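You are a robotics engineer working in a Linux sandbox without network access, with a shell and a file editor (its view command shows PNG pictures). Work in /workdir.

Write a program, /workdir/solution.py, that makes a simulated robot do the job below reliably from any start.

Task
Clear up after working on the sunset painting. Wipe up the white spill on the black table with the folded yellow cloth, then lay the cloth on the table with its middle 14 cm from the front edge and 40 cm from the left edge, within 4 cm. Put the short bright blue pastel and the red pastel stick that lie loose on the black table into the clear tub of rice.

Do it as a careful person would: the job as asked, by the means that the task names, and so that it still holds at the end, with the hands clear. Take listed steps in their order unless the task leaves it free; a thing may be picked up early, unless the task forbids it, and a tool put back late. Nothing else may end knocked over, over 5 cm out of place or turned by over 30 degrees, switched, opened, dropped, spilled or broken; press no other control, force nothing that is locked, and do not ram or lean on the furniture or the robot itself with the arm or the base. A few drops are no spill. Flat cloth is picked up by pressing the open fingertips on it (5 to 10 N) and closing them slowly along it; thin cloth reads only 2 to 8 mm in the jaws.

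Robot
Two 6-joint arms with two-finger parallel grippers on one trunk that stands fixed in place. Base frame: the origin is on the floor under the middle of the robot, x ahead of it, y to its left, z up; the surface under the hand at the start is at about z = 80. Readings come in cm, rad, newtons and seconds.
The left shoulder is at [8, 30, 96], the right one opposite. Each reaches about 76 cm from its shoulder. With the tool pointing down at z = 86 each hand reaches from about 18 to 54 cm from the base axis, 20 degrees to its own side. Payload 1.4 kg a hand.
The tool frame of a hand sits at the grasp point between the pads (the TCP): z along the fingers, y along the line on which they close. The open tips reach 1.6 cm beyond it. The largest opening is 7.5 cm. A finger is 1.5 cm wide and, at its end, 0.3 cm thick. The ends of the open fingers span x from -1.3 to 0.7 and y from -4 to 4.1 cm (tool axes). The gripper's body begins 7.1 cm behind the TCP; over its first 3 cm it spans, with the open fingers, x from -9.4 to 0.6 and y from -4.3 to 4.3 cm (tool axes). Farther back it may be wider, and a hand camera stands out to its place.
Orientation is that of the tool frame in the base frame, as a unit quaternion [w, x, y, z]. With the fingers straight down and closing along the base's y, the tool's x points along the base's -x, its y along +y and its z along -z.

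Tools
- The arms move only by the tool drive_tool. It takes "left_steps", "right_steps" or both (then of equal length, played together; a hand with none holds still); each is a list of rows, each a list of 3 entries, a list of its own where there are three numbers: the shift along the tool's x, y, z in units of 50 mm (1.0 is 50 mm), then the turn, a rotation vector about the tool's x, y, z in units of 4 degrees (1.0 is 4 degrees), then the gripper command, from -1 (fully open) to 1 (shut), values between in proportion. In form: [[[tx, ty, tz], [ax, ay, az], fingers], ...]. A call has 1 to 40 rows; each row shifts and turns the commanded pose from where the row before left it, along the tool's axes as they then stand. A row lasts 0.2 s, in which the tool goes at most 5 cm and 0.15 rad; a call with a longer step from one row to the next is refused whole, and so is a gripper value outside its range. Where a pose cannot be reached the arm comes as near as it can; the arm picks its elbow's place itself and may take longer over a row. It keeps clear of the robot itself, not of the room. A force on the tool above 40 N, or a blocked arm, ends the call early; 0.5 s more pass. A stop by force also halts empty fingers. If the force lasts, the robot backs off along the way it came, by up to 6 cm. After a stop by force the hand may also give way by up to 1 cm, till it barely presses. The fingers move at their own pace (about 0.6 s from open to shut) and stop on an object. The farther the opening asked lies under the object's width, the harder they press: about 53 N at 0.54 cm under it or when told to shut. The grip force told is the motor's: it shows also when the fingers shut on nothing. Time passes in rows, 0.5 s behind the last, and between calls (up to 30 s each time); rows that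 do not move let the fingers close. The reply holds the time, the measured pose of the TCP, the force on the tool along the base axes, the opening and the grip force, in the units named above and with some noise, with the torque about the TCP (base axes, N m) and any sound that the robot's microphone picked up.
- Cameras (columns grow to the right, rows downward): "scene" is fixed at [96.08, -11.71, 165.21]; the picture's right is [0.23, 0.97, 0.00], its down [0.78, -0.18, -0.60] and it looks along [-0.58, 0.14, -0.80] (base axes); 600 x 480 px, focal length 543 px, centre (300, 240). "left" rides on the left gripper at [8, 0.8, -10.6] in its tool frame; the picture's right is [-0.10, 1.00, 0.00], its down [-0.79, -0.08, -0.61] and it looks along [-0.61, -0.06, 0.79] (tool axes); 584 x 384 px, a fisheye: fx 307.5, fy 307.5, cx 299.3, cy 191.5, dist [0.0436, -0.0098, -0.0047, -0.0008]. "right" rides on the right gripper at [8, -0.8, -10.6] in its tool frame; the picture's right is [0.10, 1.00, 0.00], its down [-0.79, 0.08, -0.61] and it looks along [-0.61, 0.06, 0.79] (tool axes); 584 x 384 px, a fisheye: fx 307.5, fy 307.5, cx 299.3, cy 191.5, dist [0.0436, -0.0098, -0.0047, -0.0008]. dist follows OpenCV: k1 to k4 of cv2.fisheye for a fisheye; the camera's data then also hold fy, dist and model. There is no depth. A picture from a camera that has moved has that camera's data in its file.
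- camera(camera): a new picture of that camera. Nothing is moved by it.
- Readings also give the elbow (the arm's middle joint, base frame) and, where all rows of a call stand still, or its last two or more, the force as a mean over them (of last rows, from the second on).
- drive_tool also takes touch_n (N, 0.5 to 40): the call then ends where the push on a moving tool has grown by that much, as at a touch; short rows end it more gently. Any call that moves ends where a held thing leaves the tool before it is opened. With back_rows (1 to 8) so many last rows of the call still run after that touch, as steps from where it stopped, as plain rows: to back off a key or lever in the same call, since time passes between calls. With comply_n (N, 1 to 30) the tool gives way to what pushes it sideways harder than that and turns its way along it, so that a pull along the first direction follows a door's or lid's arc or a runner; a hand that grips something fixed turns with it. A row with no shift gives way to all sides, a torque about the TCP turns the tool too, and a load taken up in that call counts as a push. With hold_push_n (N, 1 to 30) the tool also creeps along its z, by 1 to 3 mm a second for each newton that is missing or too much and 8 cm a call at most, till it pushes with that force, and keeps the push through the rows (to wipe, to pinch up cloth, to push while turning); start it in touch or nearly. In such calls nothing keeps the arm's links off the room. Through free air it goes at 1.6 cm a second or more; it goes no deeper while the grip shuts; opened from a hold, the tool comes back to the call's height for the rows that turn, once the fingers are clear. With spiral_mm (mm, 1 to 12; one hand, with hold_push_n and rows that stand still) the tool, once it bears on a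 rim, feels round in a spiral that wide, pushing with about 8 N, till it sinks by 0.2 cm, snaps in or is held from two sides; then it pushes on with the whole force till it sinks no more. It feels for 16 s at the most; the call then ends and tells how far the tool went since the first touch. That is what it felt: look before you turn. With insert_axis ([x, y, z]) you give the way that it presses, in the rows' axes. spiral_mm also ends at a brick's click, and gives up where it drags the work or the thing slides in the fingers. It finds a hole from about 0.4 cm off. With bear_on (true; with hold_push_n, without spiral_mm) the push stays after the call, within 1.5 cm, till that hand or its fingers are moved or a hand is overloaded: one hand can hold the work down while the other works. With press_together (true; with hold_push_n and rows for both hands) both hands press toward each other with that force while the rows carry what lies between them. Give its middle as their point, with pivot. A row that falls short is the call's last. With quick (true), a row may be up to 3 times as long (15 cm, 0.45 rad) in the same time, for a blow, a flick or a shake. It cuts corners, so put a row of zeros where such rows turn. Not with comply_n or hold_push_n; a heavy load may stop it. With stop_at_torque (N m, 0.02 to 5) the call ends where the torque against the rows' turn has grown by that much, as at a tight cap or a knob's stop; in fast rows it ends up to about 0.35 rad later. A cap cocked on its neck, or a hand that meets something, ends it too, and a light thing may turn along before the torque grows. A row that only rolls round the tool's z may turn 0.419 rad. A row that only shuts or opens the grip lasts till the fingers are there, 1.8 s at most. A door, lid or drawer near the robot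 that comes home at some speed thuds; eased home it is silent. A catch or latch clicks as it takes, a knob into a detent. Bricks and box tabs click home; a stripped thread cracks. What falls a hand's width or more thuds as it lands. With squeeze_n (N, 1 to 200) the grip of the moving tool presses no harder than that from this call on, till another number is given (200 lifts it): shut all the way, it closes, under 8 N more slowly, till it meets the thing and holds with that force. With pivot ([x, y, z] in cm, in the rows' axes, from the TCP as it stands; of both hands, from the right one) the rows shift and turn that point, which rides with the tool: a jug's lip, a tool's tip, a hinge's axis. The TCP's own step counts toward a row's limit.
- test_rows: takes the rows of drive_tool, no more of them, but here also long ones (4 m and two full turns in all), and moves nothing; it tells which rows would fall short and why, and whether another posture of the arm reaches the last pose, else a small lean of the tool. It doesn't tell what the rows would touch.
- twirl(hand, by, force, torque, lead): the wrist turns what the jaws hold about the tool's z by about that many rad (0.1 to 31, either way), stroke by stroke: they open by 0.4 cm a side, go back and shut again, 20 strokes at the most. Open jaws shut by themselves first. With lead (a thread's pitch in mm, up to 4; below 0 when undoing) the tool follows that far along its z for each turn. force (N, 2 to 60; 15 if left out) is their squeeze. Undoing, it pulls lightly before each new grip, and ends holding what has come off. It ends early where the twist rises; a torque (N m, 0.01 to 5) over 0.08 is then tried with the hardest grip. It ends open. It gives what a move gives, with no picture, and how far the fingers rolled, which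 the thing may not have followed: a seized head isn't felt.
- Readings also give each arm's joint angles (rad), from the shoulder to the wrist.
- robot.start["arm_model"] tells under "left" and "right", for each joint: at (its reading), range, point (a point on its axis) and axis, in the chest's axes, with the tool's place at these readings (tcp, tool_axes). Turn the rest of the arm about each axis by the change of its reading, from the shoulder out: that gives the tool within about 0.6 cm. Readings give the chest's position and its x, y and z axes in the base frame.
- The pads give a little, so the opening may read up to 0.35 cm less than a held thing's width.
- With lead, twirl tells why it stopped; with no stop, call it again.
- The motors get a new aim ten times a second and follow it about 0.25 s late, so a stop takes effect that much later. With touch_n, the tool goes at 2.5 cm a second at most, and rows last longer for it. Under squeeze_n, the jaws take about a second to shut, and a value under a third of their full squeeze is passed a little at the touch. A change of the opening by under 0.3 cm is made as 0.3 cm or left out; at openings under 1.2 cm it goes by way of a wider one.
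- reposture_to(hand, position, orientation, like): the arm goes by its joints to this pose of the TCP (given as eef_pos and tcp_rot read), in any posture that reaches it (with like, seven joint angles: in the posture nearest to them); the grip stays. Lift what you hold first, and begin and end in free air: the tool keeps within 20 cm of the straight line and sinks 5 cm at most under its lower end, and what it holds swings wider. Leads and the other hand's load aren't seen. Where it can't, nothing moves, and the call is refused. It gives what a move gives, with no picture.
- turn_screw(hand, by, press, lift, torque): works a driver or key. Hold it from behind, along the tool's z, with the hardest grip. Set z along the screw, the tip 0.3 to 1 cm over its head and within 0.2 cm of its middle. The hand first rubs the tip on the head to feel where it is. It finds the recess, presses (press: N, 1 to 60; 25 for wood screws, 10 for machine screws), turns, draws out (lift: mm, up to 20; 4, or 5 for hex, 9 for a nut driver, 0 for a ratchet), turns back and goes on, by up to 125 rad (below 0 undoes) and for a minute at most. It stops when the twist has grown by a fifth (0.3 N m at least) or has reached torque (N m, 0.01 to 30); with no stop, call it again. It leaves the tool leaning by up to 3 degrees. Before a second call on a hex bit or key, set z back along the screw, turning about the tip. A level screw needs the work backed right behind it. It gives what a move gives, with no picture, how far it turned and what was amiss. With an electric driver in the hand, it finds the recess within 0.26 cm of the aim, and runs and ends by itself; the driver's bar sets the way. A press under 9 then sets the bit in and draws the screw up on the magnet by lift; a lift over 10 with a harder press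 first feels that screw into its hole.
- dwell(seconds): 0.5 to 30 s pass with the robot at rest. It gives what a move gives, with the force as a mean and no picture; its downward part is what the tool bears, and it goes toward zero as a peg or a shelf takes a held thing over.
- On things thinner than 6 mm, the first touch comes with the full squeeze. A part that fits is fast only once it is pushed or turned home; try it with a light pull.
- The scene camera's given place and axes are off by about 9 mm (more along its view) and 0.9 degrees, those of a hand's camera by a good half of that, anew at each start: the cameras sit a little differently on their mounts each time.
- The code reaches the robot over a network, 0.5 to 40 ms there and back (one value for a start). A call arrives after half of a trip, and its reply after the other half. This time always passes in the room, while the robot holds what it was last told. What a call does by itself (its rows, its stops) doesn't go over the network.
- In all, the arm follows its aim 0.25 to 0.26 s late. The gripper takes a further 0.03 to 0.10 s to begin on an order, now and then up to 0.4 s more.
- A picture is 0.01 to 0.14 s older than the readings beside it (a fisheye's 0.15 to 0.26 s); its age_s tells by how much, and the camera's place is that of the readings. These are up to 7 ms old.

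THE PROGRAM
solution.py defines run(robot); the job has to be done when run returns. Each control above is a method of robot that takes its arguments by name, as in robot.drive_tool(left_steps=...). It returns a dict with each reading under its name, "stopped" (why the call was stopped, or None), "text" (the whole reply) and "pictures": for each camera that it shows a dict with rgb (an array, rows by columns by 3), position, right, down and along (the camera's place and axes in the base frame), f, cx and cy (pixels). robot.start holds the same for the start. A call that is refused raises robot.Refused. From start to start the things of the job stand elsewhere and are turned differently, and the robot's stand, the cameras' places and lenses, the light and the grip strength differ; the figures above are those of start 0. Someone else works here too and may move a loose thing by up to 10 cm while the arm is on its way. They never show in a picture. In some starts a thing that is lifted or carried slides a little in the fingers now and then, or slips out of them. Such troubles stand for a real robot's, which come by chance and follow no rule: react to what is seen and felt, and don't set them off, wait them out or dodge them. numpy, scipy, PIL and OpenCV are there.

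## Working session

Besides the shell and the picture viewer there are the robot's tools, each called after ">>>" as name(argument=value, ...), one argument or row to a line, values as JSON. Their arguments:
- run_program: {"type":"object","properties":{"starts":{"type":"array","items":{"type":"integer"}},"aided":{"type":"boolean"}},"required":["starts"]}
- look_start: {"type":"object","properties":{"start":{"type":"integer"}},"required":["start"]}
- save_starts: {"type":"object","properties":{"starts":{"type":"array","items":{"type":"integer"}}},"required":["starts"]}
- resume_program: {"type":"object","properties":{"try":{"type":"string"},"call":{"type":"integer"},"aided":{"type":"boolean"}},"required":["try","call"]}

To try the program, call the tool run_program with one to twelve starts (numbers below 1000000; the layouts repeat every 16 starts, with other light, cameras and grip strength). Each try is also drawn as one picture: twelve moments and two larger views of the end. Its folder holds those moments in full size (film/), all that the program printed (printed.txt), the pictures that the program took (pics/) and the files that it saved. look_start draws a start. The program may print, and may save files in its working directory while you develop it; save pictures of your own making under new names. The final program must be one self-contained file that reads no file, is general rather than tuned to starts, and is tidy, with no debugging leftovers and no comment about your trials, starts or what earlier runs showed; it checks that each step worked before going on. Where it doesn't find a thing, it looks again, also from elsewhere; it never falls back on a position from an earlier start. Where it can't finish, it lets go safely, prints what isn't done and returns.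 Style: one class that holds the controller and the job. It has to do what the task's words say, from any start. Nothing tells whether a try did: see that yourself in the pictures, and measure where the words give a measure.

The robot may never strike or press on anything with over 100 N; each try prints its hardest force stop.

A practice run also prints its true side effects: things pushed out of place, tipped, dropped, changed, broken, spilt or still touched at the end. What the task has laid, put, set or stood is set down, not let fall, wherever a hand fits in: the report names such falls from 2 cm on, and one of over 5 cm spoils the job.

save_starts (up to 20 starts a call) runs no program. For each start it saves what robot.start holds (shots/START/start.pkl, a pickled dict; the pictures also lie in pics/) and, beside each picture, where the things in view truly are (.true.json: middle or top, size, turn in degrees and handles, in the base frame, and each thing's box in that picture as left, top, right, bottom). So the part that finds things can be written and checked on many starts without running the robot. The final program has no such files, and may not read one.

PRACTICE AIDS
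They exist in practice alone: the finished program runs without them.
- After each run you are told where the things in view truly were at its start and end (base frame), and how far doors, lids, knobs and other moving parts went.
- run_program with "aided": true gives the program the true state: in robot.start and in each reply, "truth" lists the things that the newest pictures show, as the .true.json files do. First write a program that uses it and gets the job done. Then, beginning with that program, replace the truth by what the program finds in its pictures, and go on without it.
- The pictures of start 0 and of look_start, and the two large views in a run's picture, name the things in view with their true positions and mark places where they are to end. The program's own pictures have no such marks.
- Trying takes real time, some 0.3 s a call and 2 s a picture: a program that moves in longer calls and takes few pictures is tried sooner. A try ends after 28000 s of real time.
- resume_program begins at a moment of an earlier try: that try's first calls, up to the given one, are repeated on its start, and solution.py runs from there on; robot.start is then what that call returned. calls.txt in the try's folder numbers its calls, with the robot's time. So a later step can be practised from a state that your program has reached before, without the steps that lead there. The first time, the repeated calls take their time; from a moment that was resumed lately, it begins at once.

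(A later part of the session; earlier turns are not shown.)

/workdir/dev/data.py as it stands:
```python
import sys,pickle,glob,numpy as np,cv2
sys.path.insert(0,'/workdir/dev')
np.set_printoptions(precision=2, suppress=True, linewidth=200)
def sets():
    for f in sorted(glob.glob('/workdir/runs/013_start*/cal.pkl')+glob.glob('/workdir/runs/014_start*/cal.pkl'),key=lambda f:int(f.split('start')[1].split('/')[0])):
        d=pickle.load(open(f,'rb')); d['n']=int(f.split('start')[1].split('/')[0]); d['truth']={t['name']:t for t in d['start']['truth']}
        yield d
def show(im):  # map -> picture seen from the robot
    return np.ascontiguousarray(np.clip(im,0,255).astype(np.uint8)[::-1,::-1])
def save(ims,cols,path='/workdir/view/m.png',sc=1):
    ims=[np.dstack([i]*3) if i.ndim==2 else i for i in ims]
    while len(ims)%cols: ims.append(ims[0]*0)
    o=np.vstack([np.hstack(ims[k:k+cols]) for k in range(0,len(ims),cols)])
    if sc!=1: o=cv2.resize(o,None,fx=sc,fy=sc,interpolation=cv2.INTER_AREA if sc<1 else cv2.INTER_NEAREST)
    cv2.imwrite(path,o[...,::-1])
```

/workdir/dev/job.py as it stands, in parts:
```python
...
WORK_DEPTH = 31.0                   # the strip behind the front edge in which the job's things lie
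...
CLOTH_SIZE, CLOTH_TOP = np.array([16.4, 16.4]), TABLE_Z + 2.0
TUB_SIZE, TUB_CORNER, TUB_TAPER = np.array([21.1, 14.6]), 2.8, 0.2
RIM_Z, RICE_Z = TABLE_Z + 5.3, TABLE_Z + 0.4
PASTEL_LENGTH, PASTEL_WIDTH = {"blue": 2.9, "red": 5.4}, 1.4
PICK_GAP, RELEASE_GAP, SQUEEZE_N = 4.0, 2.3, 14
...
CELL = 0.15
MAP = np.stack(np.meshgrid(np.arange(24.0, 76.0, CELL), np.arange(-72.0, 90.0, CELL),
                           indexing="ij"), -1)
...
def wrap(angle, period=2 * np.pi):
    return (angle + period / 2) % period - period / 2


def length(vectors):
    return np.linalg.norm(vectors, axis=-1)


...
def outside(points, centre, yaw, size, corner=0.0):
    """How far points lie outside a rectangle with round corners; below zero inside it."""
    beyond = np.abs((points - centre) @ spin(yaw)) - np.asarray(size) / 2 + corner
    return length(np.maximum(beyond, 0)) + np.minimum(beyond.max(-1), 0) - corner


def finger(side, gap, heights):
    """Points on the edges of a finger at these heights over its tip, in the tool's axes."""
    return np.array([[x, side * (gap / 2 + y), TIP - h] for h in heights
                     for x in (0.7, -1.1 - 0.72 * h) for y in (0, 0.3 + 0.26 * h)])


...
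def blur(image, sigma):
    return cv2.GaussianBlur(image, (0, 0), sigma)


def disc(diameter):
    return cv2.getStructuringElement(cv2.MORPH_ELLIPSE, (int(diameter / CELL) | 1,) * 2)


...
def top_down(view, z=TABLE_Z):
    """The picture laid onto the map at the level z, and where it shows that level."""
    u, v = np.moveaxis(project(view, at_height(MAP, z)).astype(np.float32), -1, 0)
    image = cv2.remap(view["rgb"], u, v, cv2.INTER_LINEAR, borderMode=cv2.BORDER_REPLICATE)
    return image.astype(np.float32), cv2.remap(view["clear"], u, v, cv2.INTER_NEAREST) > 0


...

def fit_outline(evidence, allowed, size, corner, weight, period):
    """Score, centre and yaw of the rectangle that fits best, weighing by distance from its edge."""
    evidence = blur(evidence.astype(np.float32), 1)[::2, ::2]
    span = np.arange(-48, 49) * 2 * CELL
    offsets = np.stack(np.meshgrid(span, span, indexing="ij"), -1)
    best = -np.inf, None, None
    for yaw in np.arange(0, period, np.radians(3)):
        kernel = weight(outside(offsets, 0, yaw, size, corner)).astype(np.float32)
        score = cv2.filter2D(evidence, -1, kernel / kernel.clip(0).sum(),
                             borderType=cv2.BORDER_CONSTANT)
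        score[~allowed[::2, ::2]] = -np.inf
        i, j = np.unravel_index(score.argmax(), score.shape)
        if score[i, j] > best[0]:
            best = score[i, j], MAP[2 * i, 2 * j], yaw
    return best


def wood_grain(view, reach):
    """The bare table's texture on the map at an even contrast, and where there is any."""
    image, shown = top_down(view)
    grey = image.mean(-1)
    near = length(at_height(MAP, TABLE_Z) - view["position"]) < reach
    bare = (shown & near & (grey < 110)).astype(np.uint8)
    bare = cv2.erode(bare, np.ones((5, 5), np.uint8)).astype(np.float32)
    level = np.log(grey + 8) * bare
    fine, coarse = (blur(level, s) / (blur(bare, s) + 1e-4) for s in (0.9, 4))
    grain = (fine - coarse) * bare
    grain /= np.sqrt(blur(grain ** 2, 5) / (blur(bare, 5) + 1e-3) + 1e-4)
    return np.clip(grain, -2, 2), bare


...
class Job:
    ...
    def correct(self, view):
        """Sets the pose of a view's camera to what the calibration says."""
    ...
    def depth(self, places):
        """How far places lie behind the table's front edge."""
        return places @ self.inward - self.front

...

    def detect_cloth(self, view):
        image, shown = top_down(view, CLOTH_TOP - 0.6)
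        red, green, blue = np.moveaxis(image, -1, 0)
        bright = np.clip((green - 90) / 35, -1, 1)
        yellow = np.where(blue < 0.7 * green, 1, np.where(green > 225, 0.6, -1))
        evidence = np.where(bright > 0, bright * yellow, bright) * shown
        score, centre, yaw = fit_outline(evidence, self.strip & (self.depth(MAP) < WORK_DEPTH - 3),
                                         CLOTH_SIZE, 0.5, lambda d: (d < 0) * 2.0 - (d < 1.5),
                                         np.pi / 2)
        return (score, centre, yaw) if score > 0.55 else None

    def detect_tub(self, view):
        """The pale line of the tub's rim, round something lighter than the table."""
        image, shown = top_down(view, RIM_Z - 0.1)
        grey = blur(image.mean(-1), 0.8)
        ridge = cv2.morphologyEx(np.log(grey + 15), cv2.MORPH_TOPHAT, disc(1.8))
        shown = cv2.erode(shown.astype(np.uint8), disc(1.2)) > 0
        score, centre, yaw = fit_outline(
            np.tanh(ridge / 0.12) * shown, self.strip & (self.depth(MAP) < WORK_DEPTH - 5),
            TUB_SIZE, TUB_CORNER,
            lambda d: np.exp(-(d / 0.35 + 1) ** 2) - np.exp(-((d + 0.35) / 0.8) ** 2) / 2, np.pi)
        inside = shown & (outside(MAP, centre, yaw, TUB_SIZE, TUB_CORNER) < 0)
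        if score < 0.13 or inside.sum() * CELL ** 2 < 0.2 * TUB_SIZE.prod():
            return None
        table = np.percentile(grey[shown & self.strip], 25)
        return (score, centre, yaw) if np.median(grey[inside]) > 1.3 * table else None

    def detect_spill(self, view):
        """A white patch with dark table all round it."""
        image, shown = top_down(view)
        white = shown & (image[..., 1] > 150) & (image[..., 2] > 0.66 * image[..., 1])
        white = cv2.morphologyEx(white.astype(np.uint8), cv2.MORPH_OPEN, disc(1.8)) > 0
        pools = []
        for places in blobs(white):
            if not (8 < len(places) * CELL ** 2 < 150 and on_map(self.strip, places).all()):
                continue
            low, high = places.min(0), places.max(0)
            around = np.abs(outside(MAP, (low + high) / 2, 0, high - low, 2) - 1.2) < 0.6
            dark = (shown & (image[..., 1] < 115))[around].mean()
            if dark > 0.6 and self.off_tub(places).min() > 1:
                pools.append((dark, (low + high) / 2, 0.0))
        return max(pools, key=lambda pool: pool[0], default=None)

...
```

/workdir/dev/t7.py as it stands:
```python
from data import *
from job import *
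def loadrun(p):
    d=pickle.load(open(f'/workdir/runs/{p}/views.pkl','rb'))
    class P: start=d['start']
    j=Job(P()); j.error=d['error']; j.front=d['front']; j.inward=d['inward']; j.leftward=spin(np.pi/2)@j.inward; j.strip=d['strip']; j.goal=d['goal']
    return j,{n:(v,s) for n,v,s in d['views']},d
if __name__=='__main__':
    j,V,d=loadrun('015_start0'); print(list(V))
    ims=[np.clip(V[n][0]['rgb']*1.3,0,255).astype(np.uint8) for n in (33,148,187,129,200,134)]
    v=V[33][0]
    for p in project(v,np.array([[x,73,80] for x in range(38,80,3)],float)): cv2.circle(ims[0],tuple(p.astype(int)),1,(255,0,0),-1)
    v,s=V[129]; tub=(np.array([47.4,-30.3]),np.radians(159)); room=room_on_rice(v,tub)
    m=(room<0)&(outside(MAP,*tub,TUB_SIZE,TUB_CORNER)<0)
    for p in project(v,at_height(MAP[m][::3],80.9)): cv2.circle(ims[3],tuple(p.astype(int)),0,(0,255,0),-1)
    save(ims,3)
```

View /workdir/view/m.png

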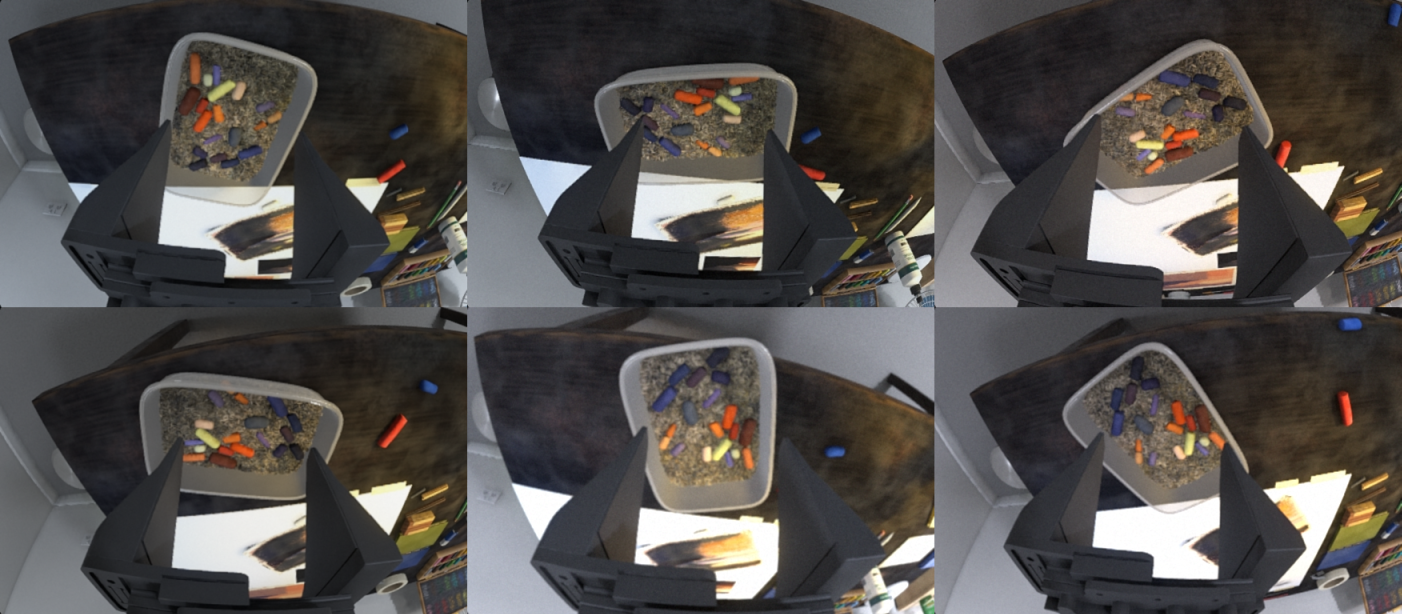

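```bash
cd /workdir/dev; cat > t10.py <<'E'
from t7 import *
from multiprocessing import Pool
def fit2(layers, allowed, size, corner, weights, period):
    layers=[blur(l.astype(np.float32),1)[::2,::2] for l in layers]
    span = np.arange(-48, 49) * 2 * CELL
    offsets = np.stack(np.meshgrid(span, span, indexing="ij"), -1)
    best = -np.inf, None, None
    for yaw in np.arange(0, period, np.radians(3)):
        ks = weights(outside(offsets, 0, yaw, size, corner))
        score = sum(cv2.filter2D(l,-1,k.astype(np.float32),borderType=cv2.BORDER_CONSTANT) for l,k in zip(layers,ks))
        score[~allowed[::2, ::2]] = -np.inf
        i, j = np.unravel_index(score.argmax(), score.shape)
        if score[i, j] > best[0]: best = score[i, j], MAP[2 * i, 2 * j], yaw
    return best
def det(j,view,t=0.06,w=0.45):
    image, shown = top_down(view, RIM_Z - 0.1)
    grey = blur(image.mean(-1), 0.8)
    shown = cv2.erode(shown.astype(np.uint8), disc(0.8)) > 0
    gx,gy=np.gradient(np.log(grey+15))
    E=(gx+1j*gy)**2/(gx**2+gy**2+t**2)*shown
    def weights(d):
        nx,ny=np.gradient(d); band=np.exp(-((d+0.3)/w)**2)
        K=(nx+1j*ny)**2/(nx**2+ny**2+1e-9)*band/band.sum()
        return K.real,K.imag
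    score,centre,yaw=fit2([E.real,E.imag],j.strip & (j.depth(MAP) < WORK_DEPTH - 5),TUB_SIZE,TUB_CORNER,weights,np.pi)
    return score,centre,yaw,shown,grey
def one(p):
    j,V,d=loadrun(p); T={t['name']:t for t in d['start']['truth']}['rice tub']; out=[]; last=[]
    for n,(view,s) in V.items():
        if n<36 and view['camera']!='scene': 
            j.correct(view)
        if any(length(view['position']-q)<2.5 for q in last): continue
        last.append(view['position'])
        if view['camera']=='scene': 
            continue
        score,centre,yaw,shown,grey=det(j,view)
        rim=np.abs(outside(MAP,np.array(T['centre'][:2]),np.radians(T['yaw']),TUB_SIZE,TUB_CORNER)+0.3)<0.3
        inside = shown & (outside(MAP, centre, yaw, TUB_SIZE, TUB_CORNER) < 0)
        out.append((p,n,view['camera'],score,length(centre-T['centre'][:2]),abs(wrap(np.degrees(yaw)-T['yaw'],180)),shown[rim].mean(),length(view['position'][:2]-T['centre'][:2]),np.median(grey[inside])/np.percentile(grey[shown & j.strip], 25) if inside.any() else 0))
    for n,(view,s) in V.items():
        if view['camera']=='scene' and n>36:
            score,centre,yaw,shown,grey=det(j,view); out.append((p,n,'scene',score,length(centre-T['centre'][:2]),abs(wrap(np.degrees(yaw)-T['yaw'],180)),1,0,0)); break
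    return out
if __name__=='__main__':
    cv2.setNumThreads(1)
    R=sum(Pool(4).map(one,['015_start0','016_start1','016_start3','016_start6','016_start2','016_start5','016_start9']),[])
    good=[r for r in R if r[4]<1.6 and r[5]<7]; bad=[r for r in R if r not in good]
    f=lambda r:'%s %d %s sc %.2f err %.1f %.0f rimvis %.2f dist %.0f br %.1f'%r
    print(len(good),len(bad))
    print('lowest good, near'); [print(f(r)) for r in sorted([r for r in good if r[7]<24],key=lambda r:r[3])[:12]]
    print('highest bad'); [print(f(r)) for r in sorted(bad,key=lambda r:-r[3])[:12]]
    print('bad near'); [print(f(r)) for r in bad if r[7]<24]
    print('scene'); [print(f(r)) for r in R if r[2]=='scene']
E
nproc; time python t10.py
```

```text
2
84 122
lowest good, near
015_start0 30 right sc 0.27 err 0.3 0 rimvis 0.50 dist 24 br 1.7
016_start5 209 right sc 0.28 err 0.2 1 rimvis 0.45 dist 8 br 2.4
016_start1 139 right sc 0.28 err 0.3 3 rimvis 0.66 dist 19 br 2.2
016_start9 20 right sc 0.29 err 0.1 1 rimvis 0.56 dist 23 br 2.4
015_start0 187 right sc 0.29 err 0.7 0 rimvis 0.52 dist 10 br 2.3
015_start0 24 right sc 0.30 err 0.7 0 rimvis 0.51 dist 22 br 2.2
016_start2 74 right sc 0.30 err 0.2 1 rimvis 0.48 dist 22 br 2.0
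016_start6 22 right sc 0.32 err 0.8 0 rimvis 0.57 dist 24 br 2.4
016_start2 235 right sc 0.32 err 0.3 1 rimvis 0.52 dist 8 br 1.3
016_start1 131 right sc 0.32 err 0.5 0 rimvis 0.60 dist 17 br 2.2
016_start1 204 right sc 0.33 err 0.7 3 rimvis 0.51 dist 15 br 2.6
016_start5 175 right sc 0.33 err 0.7 2 rimvis 0.69 dist 13 br 1.9
highest bad
016_start6 63 left sc 0.36 err 1.8 0 rimvis 0.99 dist 62 br 2.1
016_start3 17 left sc 0.32 err 56.9 58 rimvis 0.00 dist 48 br 4.7
015_start0 17 left sc 0.31 err 60.3 66 rimvis 0.05 dist 48 br 4.0
016_start6 57 left sc 0.31 err 8.9 0 rimvis 0.91 dist 65 br 2.3
016_start3 7 left sc 0.31 err 62.6 29 rimvis 0.00 dist 72 br 3.6
016_start9 41 right sc 0.30 err 57.7 47 rimvis 0.37 dist 27 br 3.6
016_start6 142 left sc 0.30 err 68.6 78 rimvis 0.00 dist 87 br 4.3
015_start0 9 left sc 0.30 err 59.4 24 rimvis 0.48 dist 59 br 4.4
016_start9 7 left sc 0.30 err 73.0 49 rimvis 0.00 dist 86 br 3.8
016_start9 99 left sc 0.29 err 8.5 88 rimvis 0.65 dist 65 br 2.2
016_start3 145 left sc 0.29 err 7.8 2 rimvis 0.75 dist 55 br 1.9
016_start6 17 left sc 0.28 err 70.5 0 rimvis 0.00 dist 59 br 4.4
bad near
015_start0 26 right sc 0.25 err 49.1 24 rimvis 0.11 dist 17 br 3.8
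015_start0 28 right sc 0.13 err 26.4 78 rimvis 0.01 dist 11 br 3.0
015_start0 134 right sc 0.15 err 18.4 69 rimvis 0.00 dist 12 br 6.7
015_start0 172 right sc 0.20 err 48.9 66 rimvis 0.39 dist 20 br 1.6
016_start1 26 right sc 0.20 err 56.9 33 rimvis 0.00 dist 21 br 4.4
016_start1 28 right sc 0.13 err 29.8 18 rimvis 0.00 dist 15 br 3.3
016_start1 186 right sc 0.26 err 55.9 39 rimvis 0.45 dist 22 br 3.6
016_start3 26 right sc 0.21 err 48.6 61 rimvis 0.18 dist 15 br 3.0
016_start3 28 right sc 0.16 err 17.2 79 rimvis 0.23 dist 10 br 1.2
016_start3 123 right sc 0.23 err 81.1 11 rimvis 0.36 dist 24 br 1.3
016_start6 28 right sc 0.13 err 36.3 30 rimvis 0.00 dist 22 br 3.2
016_start2 28 right sc 0.14 err 37.1 73 rimvis 0.00 dist 21 br 1.8
016_start2 181 right sc 0.15 err 21.4 14 rimvis 0.00 dist 17 br 6.8
016_start5 26 right sc 0.20 err 20.1 70 rimvis 0.23 dist 12 br 3.4
016_start5 28 right sc 0.19 err 4.7 89 rimvis 0.27 dist 7 br 2.9
016_start5 44 right sc 0.24 err 53.1 17 rimvis 0.00 dist 14 br 6.3
016_start5 160 right sc 0.19 err 26.2 41 rimvis 0.00 dist 11 br 3.3
016_start5 196 right sc 0.14 err 6.9 73 rimvis 0.34 dist 18 br 2.2
016_start9 28 right sc 0.14 err 36.9 23 rimvis 0.00 dist 23 br 1.6
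016_start9 202 right sc 0.24 err 56.1 70 rimvis 0.00 dist 19 br 2.8
016_start9 275 right sc 0.24 err 60.8 53 rimvis 0.11 dist 23 br 4.4
scene
015_start0 37 scene sc 0.53 err 0.4 0 rimvis 1.00 dist 0 br 0.0
016_start1 39 scene sc 0.51 err 0.5 0 rimvis 1.00 dist 0 br 0.0
016_start3 39 scene sc 0.62 err 0.7 1 rimvis 1.00 dist 0 br 0.0
016_start6 39 scene sc 0.62 err 0.7 0 rimvis 1.00 dist 0 br 0.0
016_start2 39 scene sc 0.55 err 0.6 1 rimvis 1.00 dist 0 br 0.0
016_start5 39 scene sc 0.44 err 0.4 1 rimvis 1.00 dist 0 br 0.0
016_start9 39 scene sc 0.50 err 0.3 1 rimvis 1.00 dist 0 br 0.0
real	1m1.219s
user	1m59.159s
sys	0m2.063s
```

```bash
cd /workdir/dev; python - <<'E'
s=open('job.py').read()
a=s.index("def fit_outline("); b=s.index("def wood_grain(")
s=s[:a]+'''def fit_outline(layers, weights, allowed, size, corner, period):
    """Score, centre and yaw of the rectangle that best fits some layers of evidence.

    weights gives a kernel for each layer from the distances to the rectangle's edge.
    """
    layers = [blur(layer.astype(np.float32), 1)[::2, ::2] for layer in layers]
    span = np.arange(-48, 49) * 2 * CELL
    offsets = np.stack(np.meshgrid(span, span, indexing="ij"), -1)
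    best = -np.inf, None, None
    for yaw in np.arange(0, period, np.radians(3)):
        kernels = weights(outside(offsets, 0, yaw, size, corner))
        score = sum(cv2.filter2D(layer, -1, kernel.astype(np.float32),
                                 borderType=cv2.BORDER_CONSTANT)
                    for layer, kernel in zip(layers, kernels))
        score[~allowed[::2, ::2]] = -np.inf
        i, j = np.unravel_index(score.argmax(), score.shape)
        if score[i, j] > best[0]:
            best = score[i, j], MAP[2 * i, 2 * j], yaw
    return best


def edge_direction(values, noise):
    """Twice the slope's direction as a complex number, so that either sign of an edge counts."""
    along_x, along_y = np.gradient(values)
    return (along_x + 1j * along_y) ** 2 / (along_x ** 2 + along_y ** 2 + noise ** 2)


'''+s[b:]
a=s.index("    def detect_cloth("); b=s.index("    def detect_spill(")
s=s[:a]+'''    def detect_cloth(self, view):
        """A yellow square with nothing yellow round it."""
        def weights(distance):
            return [((distance < 0) * 2.0 - (distance < 1.5)) / (distance < 0).sum()]

        image, shown = top_down(view, CLOTH_TOP - 0.6)
        red, green, blue = np.moveaxis(image, -1, 0)
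        bright = np.clip((green - 90) / 35, -1, 1)
        yellow = np.where(blue < 0.7 * green, 1, np.where(green > 225, 0.6, -1))
        evidence = np.where(bright > 0, bright * yellow, bright) * shown
        fit = fit_outline([evidence], weights, self.strip & (self.depth(MAP) < WORK_DEPTH - 3),
                          CLOTH_SIZE, 0.5, np.pi / 2)
        return fit if fit[0] > 0.55 else None

    def detect_tub(self, view):
        """The edges of the tub's rim, round rice that is lighter than the table but not glaring."""
        def weights(distance):
            band = np.exp(-((distance + 0.3) / 0.45) ** 2)
            rim = edge_direction(distance, 1e-3) * band / band.sum()
            return rim.real, rim.imag, 0.2 * (distance < -2) / (distance < -2).sum()

        image, shown = top_down(view, RIM_Z - 0.1)
        edges = edge_direction(np.log(blur(image.mean(-1), 0.8) + 15), 0.06)
        edges *= cv2.erode(shown.astype(np.uint8), disc(0.8))
        image, shown = top_down(view, RICE_Z)
        if not (shown & self.strip).any():
            return None
        green = blur(image[..., 1], 2)
        rice = (green > 1.3 * np.percentile(green[shown & self.strip], 25)) & (green < 190)
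        allowed = self.strip & (np.abs(self.depth(MAP) - 14) < 12)
        fit = fit_outline([edges.real, edges.imag, (2.0 * rice - 1) * shown], weights, allowed,
                          TUB_SIZE, TUB_CORNER, np.pi)
        return fit if fit[0] > TUB_SCORE else None

'''+s[b:]
s=s.replace("PASTEL_LENGTH, PASTEL_WIDTH =","TUB_SCORE = 0.0\nPASTEL_LENGTH, PASTEL_WIDTH =")
open('job.py','w').write(s)
t=open('t10.py').read()
a=t.index("def fit2"); b=t.index("def one(")
t=t[:a]+'''def det(j,view):
    image, shown = top_down(view, RIM_Z - 0.1)
    r=j.detect_tub(view) or (0,np.zeros(2),0)
    return *r,shown,image.mean(-1)
'''+t[b:]
t=t.replace("Pool(4)","Pool(2)")
open('t10.py','w').write(t)
E
python t10.py
```

```text
91 115
lowest good, near
015_start0 172 right sc 0.26 err 0.6 0 rimvis 0.40 dist 20 br 2.6
016_start1 186 right sc 0.33 err 0.1 3 rimvis 0.47 dist 22 br 2.1
016_start2 235 right sc 0.33 err 0.3 1 rimvis 0.55 dist 8 br 1.4
016_start5 209 right sc 0.40 err 0.2 1 rimvis 0.48 dist 8 br 2.4
016_start2 74 right sc 0.41 err 0.3 2 rimvis 0.50 dist 22 br 2.0
016_start9 20 right sc 0.42 err 1.6 1 rimvis 0.58 dist 23 br 2.4
016_start1 204 right sc 0.42 err 0.7 3 rimvis 0.53 dist 15 br 2.6
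015_start0 148 right sc 0.42 err 0.3 0 rimvis 0.60 dist 15 br 2.3
015_start0 187 right sc 0.42 err 0.3 3 rimvis 0.54 dist 10 br 2.3
015_start0 24 right sc 0.42 err 0.7 0 rimvis 0.55 dist 22 br 2.2
016_start9 289 right sc 0.43 err 0.8 1 rimvis 0.65 dist 10 br 1.6
016_start5 41 right sc 0.44 err 0.2 1 rimvis 0.57 dist 18 br 2.2
highest bad
016_start6 63 left sc 0.56 err 1.8 0 rimvis 1.00 dist 62 br 2.1
016_start5 13 left sc 0.48 err 4.5 73 rimvis 0.57 dist 39 br 2.0
015_start0 30 right sc 0.39 err 1.6 0 rimvis 0.52 dist 24 br 1.7
016_start9 168 left sc 0.38 err 5.5 89 rimvis 0.59 dist 57 br 1.9
016_start3 13 left sc 0.37 err 0.9 11 rimvis 0.63 dist 43 br 1.8
015_start0 9 left sc 0.37 err 5.1 69 rimvis 0.49 dist 59 br 2.1
016_start6 151 right sc 0.36 err 4.1 90 rimvis 0.45 dist 33 br 2.5
016_start2 13 left sc 0.36 err 3.4 17 rimvis 0.54 dist 54 br 2.3
016_start6 24 right sc 0.36 err 5.3 0 rimvis 0.37 dist 32 br 2.5
015_start0 49 left sc 0.36 err 5.9 69 rimvis 0.43 dist 57 br 2.1
016_start9 7 left sc 0.35 err 73.0 49 rimvis 0.00 dist 86 br 3.8
015_start0 13 left sc 0.35 err 5.5 69 rimvis 0.55 dist 44 br 1.9
bad near
015_start0 26 right sc 0.25 err 99.1 87 rimvis 0.12 dist 17 br 3.8
015_start0 28 right sc 0.20 err 26.2 81 rimvis 0.03 dist 11 br 2.4
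015_start0 30 right sc 0.39 err 1.6 0 rimvis 0.52 dist 24 br 1.7
015_start0 134 right sc 0.17 err 18.4 69 rimvis 0.00 dist 12 br 6.8
016_start1 26 right sc 0.22 err 102.0 90 rimvis 0.00 dist 21 br 4.2
016_start1 28 right sc 0.30 err 30.7 18 rimvis 0.00 dist 15 br 3.6
016_start3 26 right sc 0.20 err 44.1 29 rimvis 0.19 dist 15 br 2.3
016_start3 28 right sc 0.28 err 27.3 46 rimvis 0.25 dist 10 br 3.6
016_start3 123 right sc 0.34 err 6.1 13 rimvis 0.37 dist 24 br 2.9
016_start6 28 right sc 0.17 err 34.4 63 rimvis 0.00 dist 22 br 1.6
016_start2 28 right sc 0.20 err 37.1 73 rimvis 0.00 dist 21 br 1.7
016_start2 181 right sc 0.19 err 34.5 70 rimvis 0.00 dist 17 br 1.5
016_start5 26 right sc 0.19 err 11.0 80 rimvis 0.23 dist 12 br 3.3
016_start5 28 right sc 0.21 err 4.7 89 rimvis 0.29 dist 7 br 2.9
016_start5 44 right sc 0.32 err 52.8 14 rimvis 0.00 dist 14 br 6.5
016_start5 160 right sc 0.20 err 44.7 11 rimvis 0.00 dist 11 br 2.4
016_start5 196 right sc 0.30 err 9.0 73 rimvis 0.37 dist 18 br 2.3
016_start9 28 right sc 0.20 err 38.1 23 rimvis 0.00 dist 23 br 1.7
016_start9 202 right sc 0.25 err 56.1 70 rimvis 0.00 dist 19 br 2.8
016_start9 275 right sc 0.32 err 104.7 49 rimvis 0.12 dist 23 br 4.6
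scene
015_start0 37 scene sc 0.69 err 0.4 0 rimvis 1.00 dist 0 br 0.0
016_start1 39 scene sc 0.70 err 0.5 0 rimvis 1.00 dist 0 br 0.0
016_start3 39 scene sc 0.79 err 0.7 1 rimvis 1.00 dist 0 br 0.0
016_start6 39 scene sc 0.80 err 0.7 0 rimvis 1.00 dist 0 br 0.0
016_start2 39 scene sc 0.68 err 0.6 1 rimvis 1.00 dist 0 br 0.0
016_start5 39 scene sc 0.57 err 0.4 1 rimvis 1.00 dist 0 br 0.0
016_start9 39 scene sc 0.64 err 0.3 1 rimvis 1.00 dist 0 br 0.0
```

```bash
cd /workdir/dev; python - <<'E'
s=open('job.py').read()
s=s.replace("TUB_SCORE = 0.0\n","")
s=s.replace("        return fit if fit[0] > TUB_SCORE else None\n","""        confirms = "tub" in self.seen and alike(fit[1:], self.seen["tub"], 1.2, 0.12)
        return fit if fit[0] > (0.28 if confirms else 0.4) else None
""")
s=s.replace('''def finger(side, gap, heights):''','''def alike(first, second, distance, angle):
    """Whether two sightings, each a centre and a yaw, agree within these bounds."""
    return (length(first[0] - second[0]) < distance
            and abs(wrap(first[1] - second[1], np.pi)) < angle)


def finger(side, gap, heights):''')
open('job.py','w').write(s)
E
cd ..; for n in 2 5 9; do echo == $n; grep -v "detect tub\|scene" runs/016_start$n/log.txt | cut -c1-150 | sed 's/detect cloth left/C/; s/, 81.0\]//; s/| true//' | tail -n +5; done
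```

```text
== 2
37 58s C [46.2 19.2] 45  ([46.9, 18.6, 46.0, 0)
41 65s detect blue right [47.8 -3.1] 85  ([47.8, -3.3, 80.6], 85.0, 0)
41 65s plan_grasp right blue [85.1 10.   0. ]
41 65s plan_grasp right blue [85.1 10.   0. ]
44 69s detect blue right [47.5 -3.3] 86  ([47.8, -3.3, 80.6], 85.0, 0)
53 78s touch_down level 80.04 lowest 78.50 tcp [47.5 -3.7 81.8] F [6.1, 2.4, 5.7]
54 82s grip right 0.0 -> 1.37 11.0 ([46.9, -3.2, 80.6], 85.0, 0) ([54.3, -15.2, 80.6], -29.0, 0)
56 84s pick_up right blue True ([46.6, -3.4, 82.6], 85.0, 1)
67 95s touch_down level 80.13 lowest 80.19 tcp [ 45.  -15.6  81.8] F [-0.2, 0.4, 1.7]
68 97s grip right 2.3 -> 2.34 0.1 ([45.3, -14.7, 80.6], 73.0, 0) ([54.3, -15.2, 80.6], -29.0, 0)
72 103s detect blue right [ 45.3 -14.8] 72  ([45.3, -14.7, 80.6], 72.0, 0)
74 105s detect red right [ 54.3 -15.4] 151  ([54.3, -15.2, 80.6], -29.0, 0)
74 105s plan_grasp right red [-29.3  10.    0. ]
74 105s plan_grasp right red [-29.3  10.    0. ]
77 109s detect red right [ 54.3 -15.4] 151  ([54.3, -15.2, 80.6], -29.0, 0)
86 118s touch_down level 79.91 lowest 78.50 tcp [ 54.  -15.2  81.6] F [3.7, 1.0, 5.0]
87 122s grip right 0.0 -> 1.37 9.0 ([45.3, -14.7, 80.6], 72.0, 0) ([54.3, -15.3, 80.6], -29.0, 0)
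89 124s pick_up right red True ([54.0, -15.4, 82.7], -29.0, 1)
98 133s touch_down level 79.93 lowest 80.06 tcp [ 51.3 -19.4  81.6] F [-4.0, -0.2, 0.8]
99 135s grip right 2.3 -> 2.27 0.0 ([45.3, -14.7, 80.6], 72.0, 0) ([52.0, -19.2, 80.6], -32.0, 0)
103 140s detect red right [ 51.8 -19.2] 148  ([51.8, -19.2, 80.6], -32.0, 0)
106 146s C [46.5 19.5] 45  ([46.9, 18.6, 46.0, 0)
112 157s C [49.2 10.5] 51  ([49.8, 9.5, 51.0, 0)
114 159s C [49.2 10.2] 48  ([49.8, 9.5, 51.0, 0)
120 171s C NONE  ([52.3, 1.2, 55.0, 0)
124 178s C [51.6  1.8] 54  ([52.3, 1.2, 55.0, 0)
130 188s C [52.5  0. ] 54  ([53.3, -0.8, 56.0, 0)
136 197s C [52.8 -0.9] 57  ([53.6, -1.7, 58.0, 0)
143 215s C [53.1  5.4] 54  ([53.9, 5.1, 53.0, 0)
149 227s C [51.9 14.4] 45  ([52.4, 13.9, 46.0, 0)
151 229s C [51.9 14.7] 45  ([52.4, 13.9, 46.0, 0)
157 239s C [51.9 18. ] 42  ([52.4, 17.3, 42.0, 0)
159 241s residue None
159 241s attempt wiping up the spill True {} cpu 6.3
161 244s C [51.9 18.3] 42  ([52.4, 17.3, 42.0, 0)
167 255s C [52.2 26.1] 36  ([52.9, 25.5, 35.0, 0)
173 265s C [52.8 28.2] 33  ([53.3, 27.7, 32.0, 0)
173 265s attempt laying the cloth at its place True {}
178 273s detect blue right [ 45.1 -14.7] 73  ([45.3, -14.7, 80.6], 72.0, 0)
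178 273s plan_grasp right blue [73.4 -0.   0. ]
178 273s plan_grasp right blue [73.4 -0.   0. ]
181 277s detect blue right [ 44.9 -14.8] 72  ([45.3, -14.7, 80.6], 72.0, 0)
191 287s touch_down level 80.00 lowest 78.50 tcp [ 45.  -15.   81.6] F [-0.2, -0.6, 5.3]
192 291s grip right 0.0 -> 1.37 14.5 ([44.6, -14.4, 80.7], 72.0, 1) ([51.8, -19.2, 80.6], -32.0, 0)
194 293s pick_up right blue True ([45.1, -14.4, 83.4], 72.0, 2)
194 293s plan_release blue [ 43.8 -45.4] [-22.7   0.1   0.8]
209 311s touch_down level 80.63 lowest 80.55 tcp [ 44.  -45.6  82.2] F [-0.4, 0.2, 3.9]
210 314s grip right 2.3 -> 2.34 0.0 ([44.4, -45.2, 81.5], -20.0, 8) ([51.8, -19.2, 80.6], -32.0, 0)
214 318s attempt putting away the blue pastel True {} cpu 3.6
218 323s detect red right [ 51.7 -19.3] 148  ([51.8, -19.2, 80.6], -32.0, 0)
218 323s plan_grasp right red [-31.7  -0.    0. ]
218 323s plan_grasp right red [-31.7  -0.    0. ]
221 327s detect red right [ 51.8 -19.5] 148  ([51.8, -19.2, 80.6], -32.0, 0)
229 335s touch_down level 79.95 lowest 78.50 tcp [ 51.8 -19.3  81.6] F [2.9, 1.3, 4.0]
230 339s grip right 0.0 -> 1.37 15.2 ([44.4, -45.2, 81.5], -19.0, 10) ([51.9, -19.1, 80.6], -31.0, 0)
232 341s pick_up right red True ([51.6, -19.2, 82.5], -31.0, 1)
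232 341s plan_release red [ 46.5 -41.4] [-79.3  -0.3  -0.5]
245 360s touch_down level 81.53 lowest 80.50 tcp [ 46.7 -41.2  83.1] F [-0.6, 0.2, 2.4]
246 362s grip right 2.3 -> 2.34 0.1 ([44.4, -45.2, 81.4], -19.0, 11) ([46.7, -40.6, 81.9], -68.0, 13)
250 368s attempt putting away the red pastel True {} cpu 4.0
254 374s C [52.8 28.2] 33  ([53.3, 27.7, 32.0, 0)
254 374s attempt laying the cloth at its place True {}
END {'cloth': ([53.3, 27.7, 32.0, 0), 'tub': ([48.4, -40.3, 82.6], 73.0, 0), 'blue': ([44.4, -45.2, 81.4], -18.0, 11), 'red': ([46.7, -40.6, 81
== 5
37 58s C [47.4 37.2] 12  ([48.1, 36.8, 100.0, 0)
41 64s detect blue right [49.1 -2.4] 104  ([49.2, -2.6, 80.6], 105.0, 0)
41 64s plan_grasp right blue [104.  10.   0.]
41 64s plan_grasp right blue [104.  10.   0.]
44 69s detect blue right [49.  -2.8] 105  ([49.2, -2.6, 80.6], 105.0, 0)
54 78s touch_down level 79.58 lowest 78.50 tcp [49.  -3.2 81.3] F [6.5, 4.1, 2.1]
55 82s grip right 0.0 -> 1.35 14.3 ([48.9, -2.6, 80.7], 104.0, 1) ([54.0, -11.3, 80.6], -23.0, 0)
57 84s pick_up right blue True ([48.8, -2.6, 83.4], 104.0, 0)
67 93s touch_down level 79.66 lowest 79.73 tcp [47.5 -8.1 81.4] F [-2.2, -0.5, 0.9]
68 95s grip right 2.3 -> 2.35 0.0 ([47.4, -7.3, 80.6], 101.0, 0) ([54.0, -11.3, 80.6], -23.0, 0)
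72 102s detect blue right [47.5 -7.5] 100  ([47.4, -7.3, 80.6], 101.0, 0)
75 106s C [47.4 37.2] 12  ([48.1, 36.8, 100.0, 0)
81 118s C [48.6 30.9] 18  ([49.2, 30.8, 109.0, 0)
87 130s C [49.5 24.6] 27  ([50.3, 24.3, 119.0, 0)
93 142s C [51.  17.7] 33  ([51.7, 17.4, 123.0, 0)
99 153s C [52.5 12.3] 39  ([53.4, 12.1, 129.0, 0)
105 163s C [53.1 10.5] 42  ([53.7, 10.3, 130.0, 0)
111 172s C [53.1  9.9] 42  ([53.6, 9.4, 132.0, 0)
118 189s C [53.7 16.2] 45  ([54.3, 16.3, 134.0, 0)
124 200s C [52.2 24.3] 45  ([52.6, 24.4, 134.0, 0)
130 211s C [52.2 27.3] 42  ([52.7, 27.5, 132.0, 0)
132 213s residue None
132 213s attempt wiping up the spill True {} cpu 5.6
134 215s C [52.2 27.6] 42  ([52.7, 27.5, 132.0, 0)
140 227s C [52.2 35.1] 45  ([52.5, 35.3, 134.0, 0)
146 237s C [52.5 36.9] 42  ([52.8, 37.1, 132.0, 0)
152 246s C [52.5 37.8] 39  ([53.0, 38.1, 131.0, 0)
152 246s attempt laying the cloth at its place True {}
157 254s detect blue right [47.3 -7.3] 101  ([47.4, -7.3, 80.6], 101.0, 0)
157 254s plan_grasp right blue [100.8  -0.    0. ]
157 254s plan_grasp right blue [100.8  -0.    0. ]
160 259s detect blue right [47.2 -7.4] 100  ([47.4, -7.3, 80.6], 101.0, 0)
169 267s touch_down level 79.54 lowest 78.50 tcp [47.4 -7.5 81.2] F [1.3, 1.3, 4.7]
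170 271s grip right 0.0 -> 1.35 14.7 ([47.0, -7.3, 80.6], 101.0, 0) ([54.0, -11.3, 80.6], -23.0, 0)
172 273s pick_up right blue True ([46.8, -7.5, 82.4], 101.0, 1)
172 273s plan_release blue [ 53.7 -26.5] [112.7  -0.5   1.5]
184 288s touch_down level 80.25 lowest 80.09 tcp [ 54.  -26.7  81.9] F [-1.2, 1.0, 2.6]
185 290s grip right 2.3 -> 2.34 0.1 ([54.0, -26.0, 81.5], 116.0, 14) ([54.0, -11.3, 80.6], -23.0, 0)
189 297s attempt putting away the blue pastel True {} cpu 3.6
193 302s detect red right [ 54.  -11.3] 157  ([54.0, -11.3, 80.6], -23.0, 0)
193 302s plan_grasp right red [-22.6  10.    0. ]
193 302s plan_grasp right red [-22.6  10.    0. ]
196 306s detect red right [ 54.1 -11.6] 157  ([54.0, -11.3, 80.6], -23.0, 0)
203 313s touch_down level 79.56 lowest 78.50 tcp [ 53.6 -11.6  81.3] F [9.6, 3.9, 1.8]
204 317s grip right 0.0 -> 1.35 10.0 ([53.9, -26.1, 81.5], 114.0, 17) ([54.0, -11.4, 80.6], -22.0, 0)
206 319s pick_up right red True ([54.2, -11.3, 84.1], -22.0, 1)
206 319s plan_release red [ 48.7 -26.5] [-10.3  10.2   0.1]
223 337s touch_down level 80.20 lowest 80.11 tcp [ 48.7 -26.6  81.9] F [-1.2, -1.3, 3.8]
  !! moved pink pastel [51.1, -24.7, 80.9] -170.0 -> [51.2, -24.6, 80.9] -176.0
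224 340s grip right 2.3 -> 2.26 0.1 ([53.9, -26.1, 81.5], 114.0, 18) ([49.2, -26.2, 81.6], -10.0, 1)
228 344s attempt putting away the red pastel True {} cpu 3.9
232 350s C [52.5 37.8] 39  ([53.0, 38.1, 131.0, 0)
232 350s attempt laying the cloth at its place True {}
END {'cloth': ([53.0, 38.1, 131.0, 0), 'tub': ([46.9, -25.7, 82.6], -162.0, 0), 'blue': ([53.9, -26.1, 81.5], 114.0, 18), 'red': ([49.2, -26.2,
== 9
37 59s C [51.6 24.9] 69  ([52.2, 24.3, -22.0, 0)
41 65s detect red right [ 55.3 -12.2] -154  ([55.7, -12.3, 80.6], 26.0, 0)
41 65s plan_grasp right red [26.1 20.   0. ]
41 65s plan_grasp right red [26.1 20.   0. ]
44 69s detect red right [ 55.5 -12.3] -152  ([55.7, -12.3, 80.6], 26.0, 0)
54 79s touch_down level 79.85 lowest 78.50 tcp [ 55.1 -12.6  81.6] F [-1.7, 0.5, 2.8]
55 82s grip right 0.0 -> 1.34 14.0 ([39.0, -17.6, 80.6], -85.0, 0) ([55.5, -11.7, 80.6], 26.0, 0)
57 84s pick_up right red True ([55.0, -11.9, 82.2], 26.0, 2)
67 95s touch_down level 79.80 lowest 80.00 tcp [ 50.3 -17.2  81.5] F [0.3, 0.8, 1.5]
68 97s grip right 2.3 -> 2.34 0.1 ([39.0, -17.6, 80.6], -85.0, 0) ([50.7, -16.8, 80.6], 23.0, 0)
72 102s detect red right [ 50.5 -16.6] -157  ([50.7, -16.8, 80.6], 23.0, 0)
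75 107s C [51.6 24.6] 69  ([52.2, 24.3, -22.0, 0)
81 119s C [51.9 21.3] 72  ([52.3, 20.7, -19.0, 0)
87 131s C [51.9 18. ] 75  ([52.4, 17.1, -17.0, 0)
93 143s C [51.9 14.4] 78  ([52.5, 13.6, -13.0, 0)
99 155s C [51.9 11.7] 81  ([52.6, 10.7, -10.0, 0)
105 167s C [52.2  8.7] 84  ([52.9, 8.0, -8.0, 0)
111 179s C [52.5  6.6] 84  ([53.1, 5.7, -5.0, 0)
117 190s C [52.8  4.8] 87  ([53.3, 4.1, -4.0, 0)
123 200s C [52.8  3.6] 87  ([53.4, 2.9, -3.0, 0)
129 211s C [52.8  2.4] 87  ([53.4, 1.7, -2.0, 0)
135 221s C [52.8  1.8] 0  ([53.5, 0.9, -1.0, 0)
141 231s C [52.8  0.9] 0  ([53.5, 0.1, 0.0, 0)
147 240s C [52.8  0.3] 0  ([53.4, -0.5, 0.0, 0)
154 259s C [52.5  5.4] 81  ([53.3, 5.0, -7.0, 0)
160 270s C [51.3 10.8] 78  ([52.1, 10.2, -11.0, 0)
166 281s C [51.  16.5] 72  ([51.8, 16.1, -19.0, 0)
168 283s residue None
168 283s attempt wiping up the spill True {} cpu 7.5
170 285s C [51.3 16.8] 72  ([51.8, 16.1, -19.0, 0)
176 298s C [51.  23.4] 63  ([51.6, 23.0, -26.0, 0)
182 308s C [51.6 25.5] 63  ([52.3, 25.2, -28.0, 0)
188 318s C [51.9 27. ] 63  ([52.6, 26.4, -29.0, 0)
194 328s C [52.2 27.9] 60  ([52.9, 27.4, -30.0, 0)
194 328s attempt laying the cloth at its place True {}
199 336s detect blue right [ 38.9 -17.4] 94  ([39.0, -17.6, 80.6], -85.0, 0)
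199 336s plan_grasp right blue [94.1 -0.   0. ]
199 336s plan_grasp right blue [94.1 -0.   0. ]
202 340s detect blue right [ 38.8 -17.7] 95  ([39.0, -17.6, 80.6], -85.0, 0)
211 349s touch_down level 79.81 lowest 78.50 tcp [ 38.8 -17.9  81.4] F [-0.3, 0.7, 5.6]
212 356s grip right 0.0 -> 2.56 10.7 ([39.0, -17.6, 80.6], -85.0, 0) ([50.7, -16.8, 80.6], 23.0, 0)
213 359s grip right 4.0 -> 3.97 0.1 ([39.0, -17.6, 80.6], -85.0, 0) ([50.7, -16.8, 80.6], 23.0, 0)
213 359s pick_up right blue False ([39.0, -17.6, 80.6], -85.0, 0)
218 369s detect blue right [ 38.8 -17.4] 94  ([39.0, -17.6, 80.6], -85.0, 0)
218 369s plan_grasp right blue [94.4 -0.   0. ]
218 369s plan_grasp right blue [94.4 -0.   0. ]
221 373s detect blue right [ 38.8 -17.6] 95  ([39.0, -17.6, 80.6], -85.0, 0)
228 380s touch_down level 79.78 lowest 78.50 tcp [ 39.  -17.8  81.4] F [-1.2, -0.4, 5.1]
229 387s grip right 0.0 -> 2.5 8.9 ([39.0, -17.6, 80.6], -85.0, 0) ([50.7, -16.8, 80.6], 23.0, 0)
230 390s grip right 4.0 -> 4.0 0.1 ([38.8, -17.6, 80.6], -85.0, 0) ([50.7, -16.8, 80.6], 23.0, 0)
230 390s pick_up right blue False ([38.8, -17.6, 80.6], -85.0, 0)
235 400s detect blue right [ 38.6 -17.4] 93  ([38.8, -17.6, 80.6], -85.0, 0)
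235 400s plan_grasp right blue [92.9 -0.   0. ]
235 400s plan_grasp right blue [92.9 -0.   0. ]
238 405s detect blue right [ 38.6 -17.6] 93  ([38.8, -17.6, 80.6], -85.0, 0)
246 413s touch_down level 79.80 lowest 78.50 tcp [ 38.7 -17.9  81.4] F [0.7, 0.9, 3.7]
247 420s grip right 0.0 -> 1.73 8.4 ([38.8, -17.6, 80.6], -85.0, 0) ([50.7, -16.8, 80.6], 23.0, 0)
249 422s pick_up right blue True ([45.1, -17.1, 83.7], -87.0, 19)
249 422s plan_release blue [ 56.4 -42.7] [-51.2  20.5  -1.6]
260 439s touch_down level 81.40 lowest 80.35 tcp [ 56.  -42.2  83.2] F [3.8, -1.2, 1.7]
261 441s grip right 2.3 -> 2.27 0.0 ([56.9, -42.8, 81.9], 129.0, 10) ([50.7, -16.8, 80.6], 23.0, 0)
268 451s attempt putting away the blue pastel True {} cpu 6.9
272 456s detect red right [ 50.4 -16.7] -157  ([50.7, -16.8, 80.6], 23.0, 0)
272 456s plan_grasp right red [22.9 -0.   0. ]
272 456s plan_grasp right red [22.9 -0.   0. ]
275 460s detect red right [ 50.4 -16.7] -157  ([50.7, -16.8, 80.6], 23.0, 0)
283 468s touch_down level 79.90 lowest 78.50 tcp [ 50.5 -16.6  81.5] F [0.5, -1.1, 4.3]
284 472s grip right 0.0 -> 1.34 14.0 ([56.9, -42.8, 81.9], 130.0, 9) ([50.5, -16.1, 80.6], 23.0, 0)
286 474s pick_up right red True ([50.5, -16.2, 83.1], 23.0, 0)
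286 474s plan_release red [ 52.3 -43.6] [71.1  0.6  0.8]
298 489s touch_down level 81.29 lowest 80.45 tcp [ 52.5 -43.9  82.9] F [3.9, 0.0, 3.2]
299 492s grip right 2.3 -> 2.34 0.1 ([56.9, -42.8, 81.8], 130.0, 9) ([52.6, -43.4, 81.9], 70.0, 15)
306 503s attempt putting away the red pastel True {} cpu 4.7
310 508s C [52.2 27.9] 60  ([52.9, 27.4, -30.0, 0)
310 508s attempt laying the cloth at its place True {}
END {'cloth': ([52.9, 27.4, -30.0, 0), 'tub': ([49.8, -42.1, 82.6], -157.0, 0), 'blue': ([56.9, -42.8, 81.8], 130.0, 8), 'red': ([52.6, -43.4, 
```

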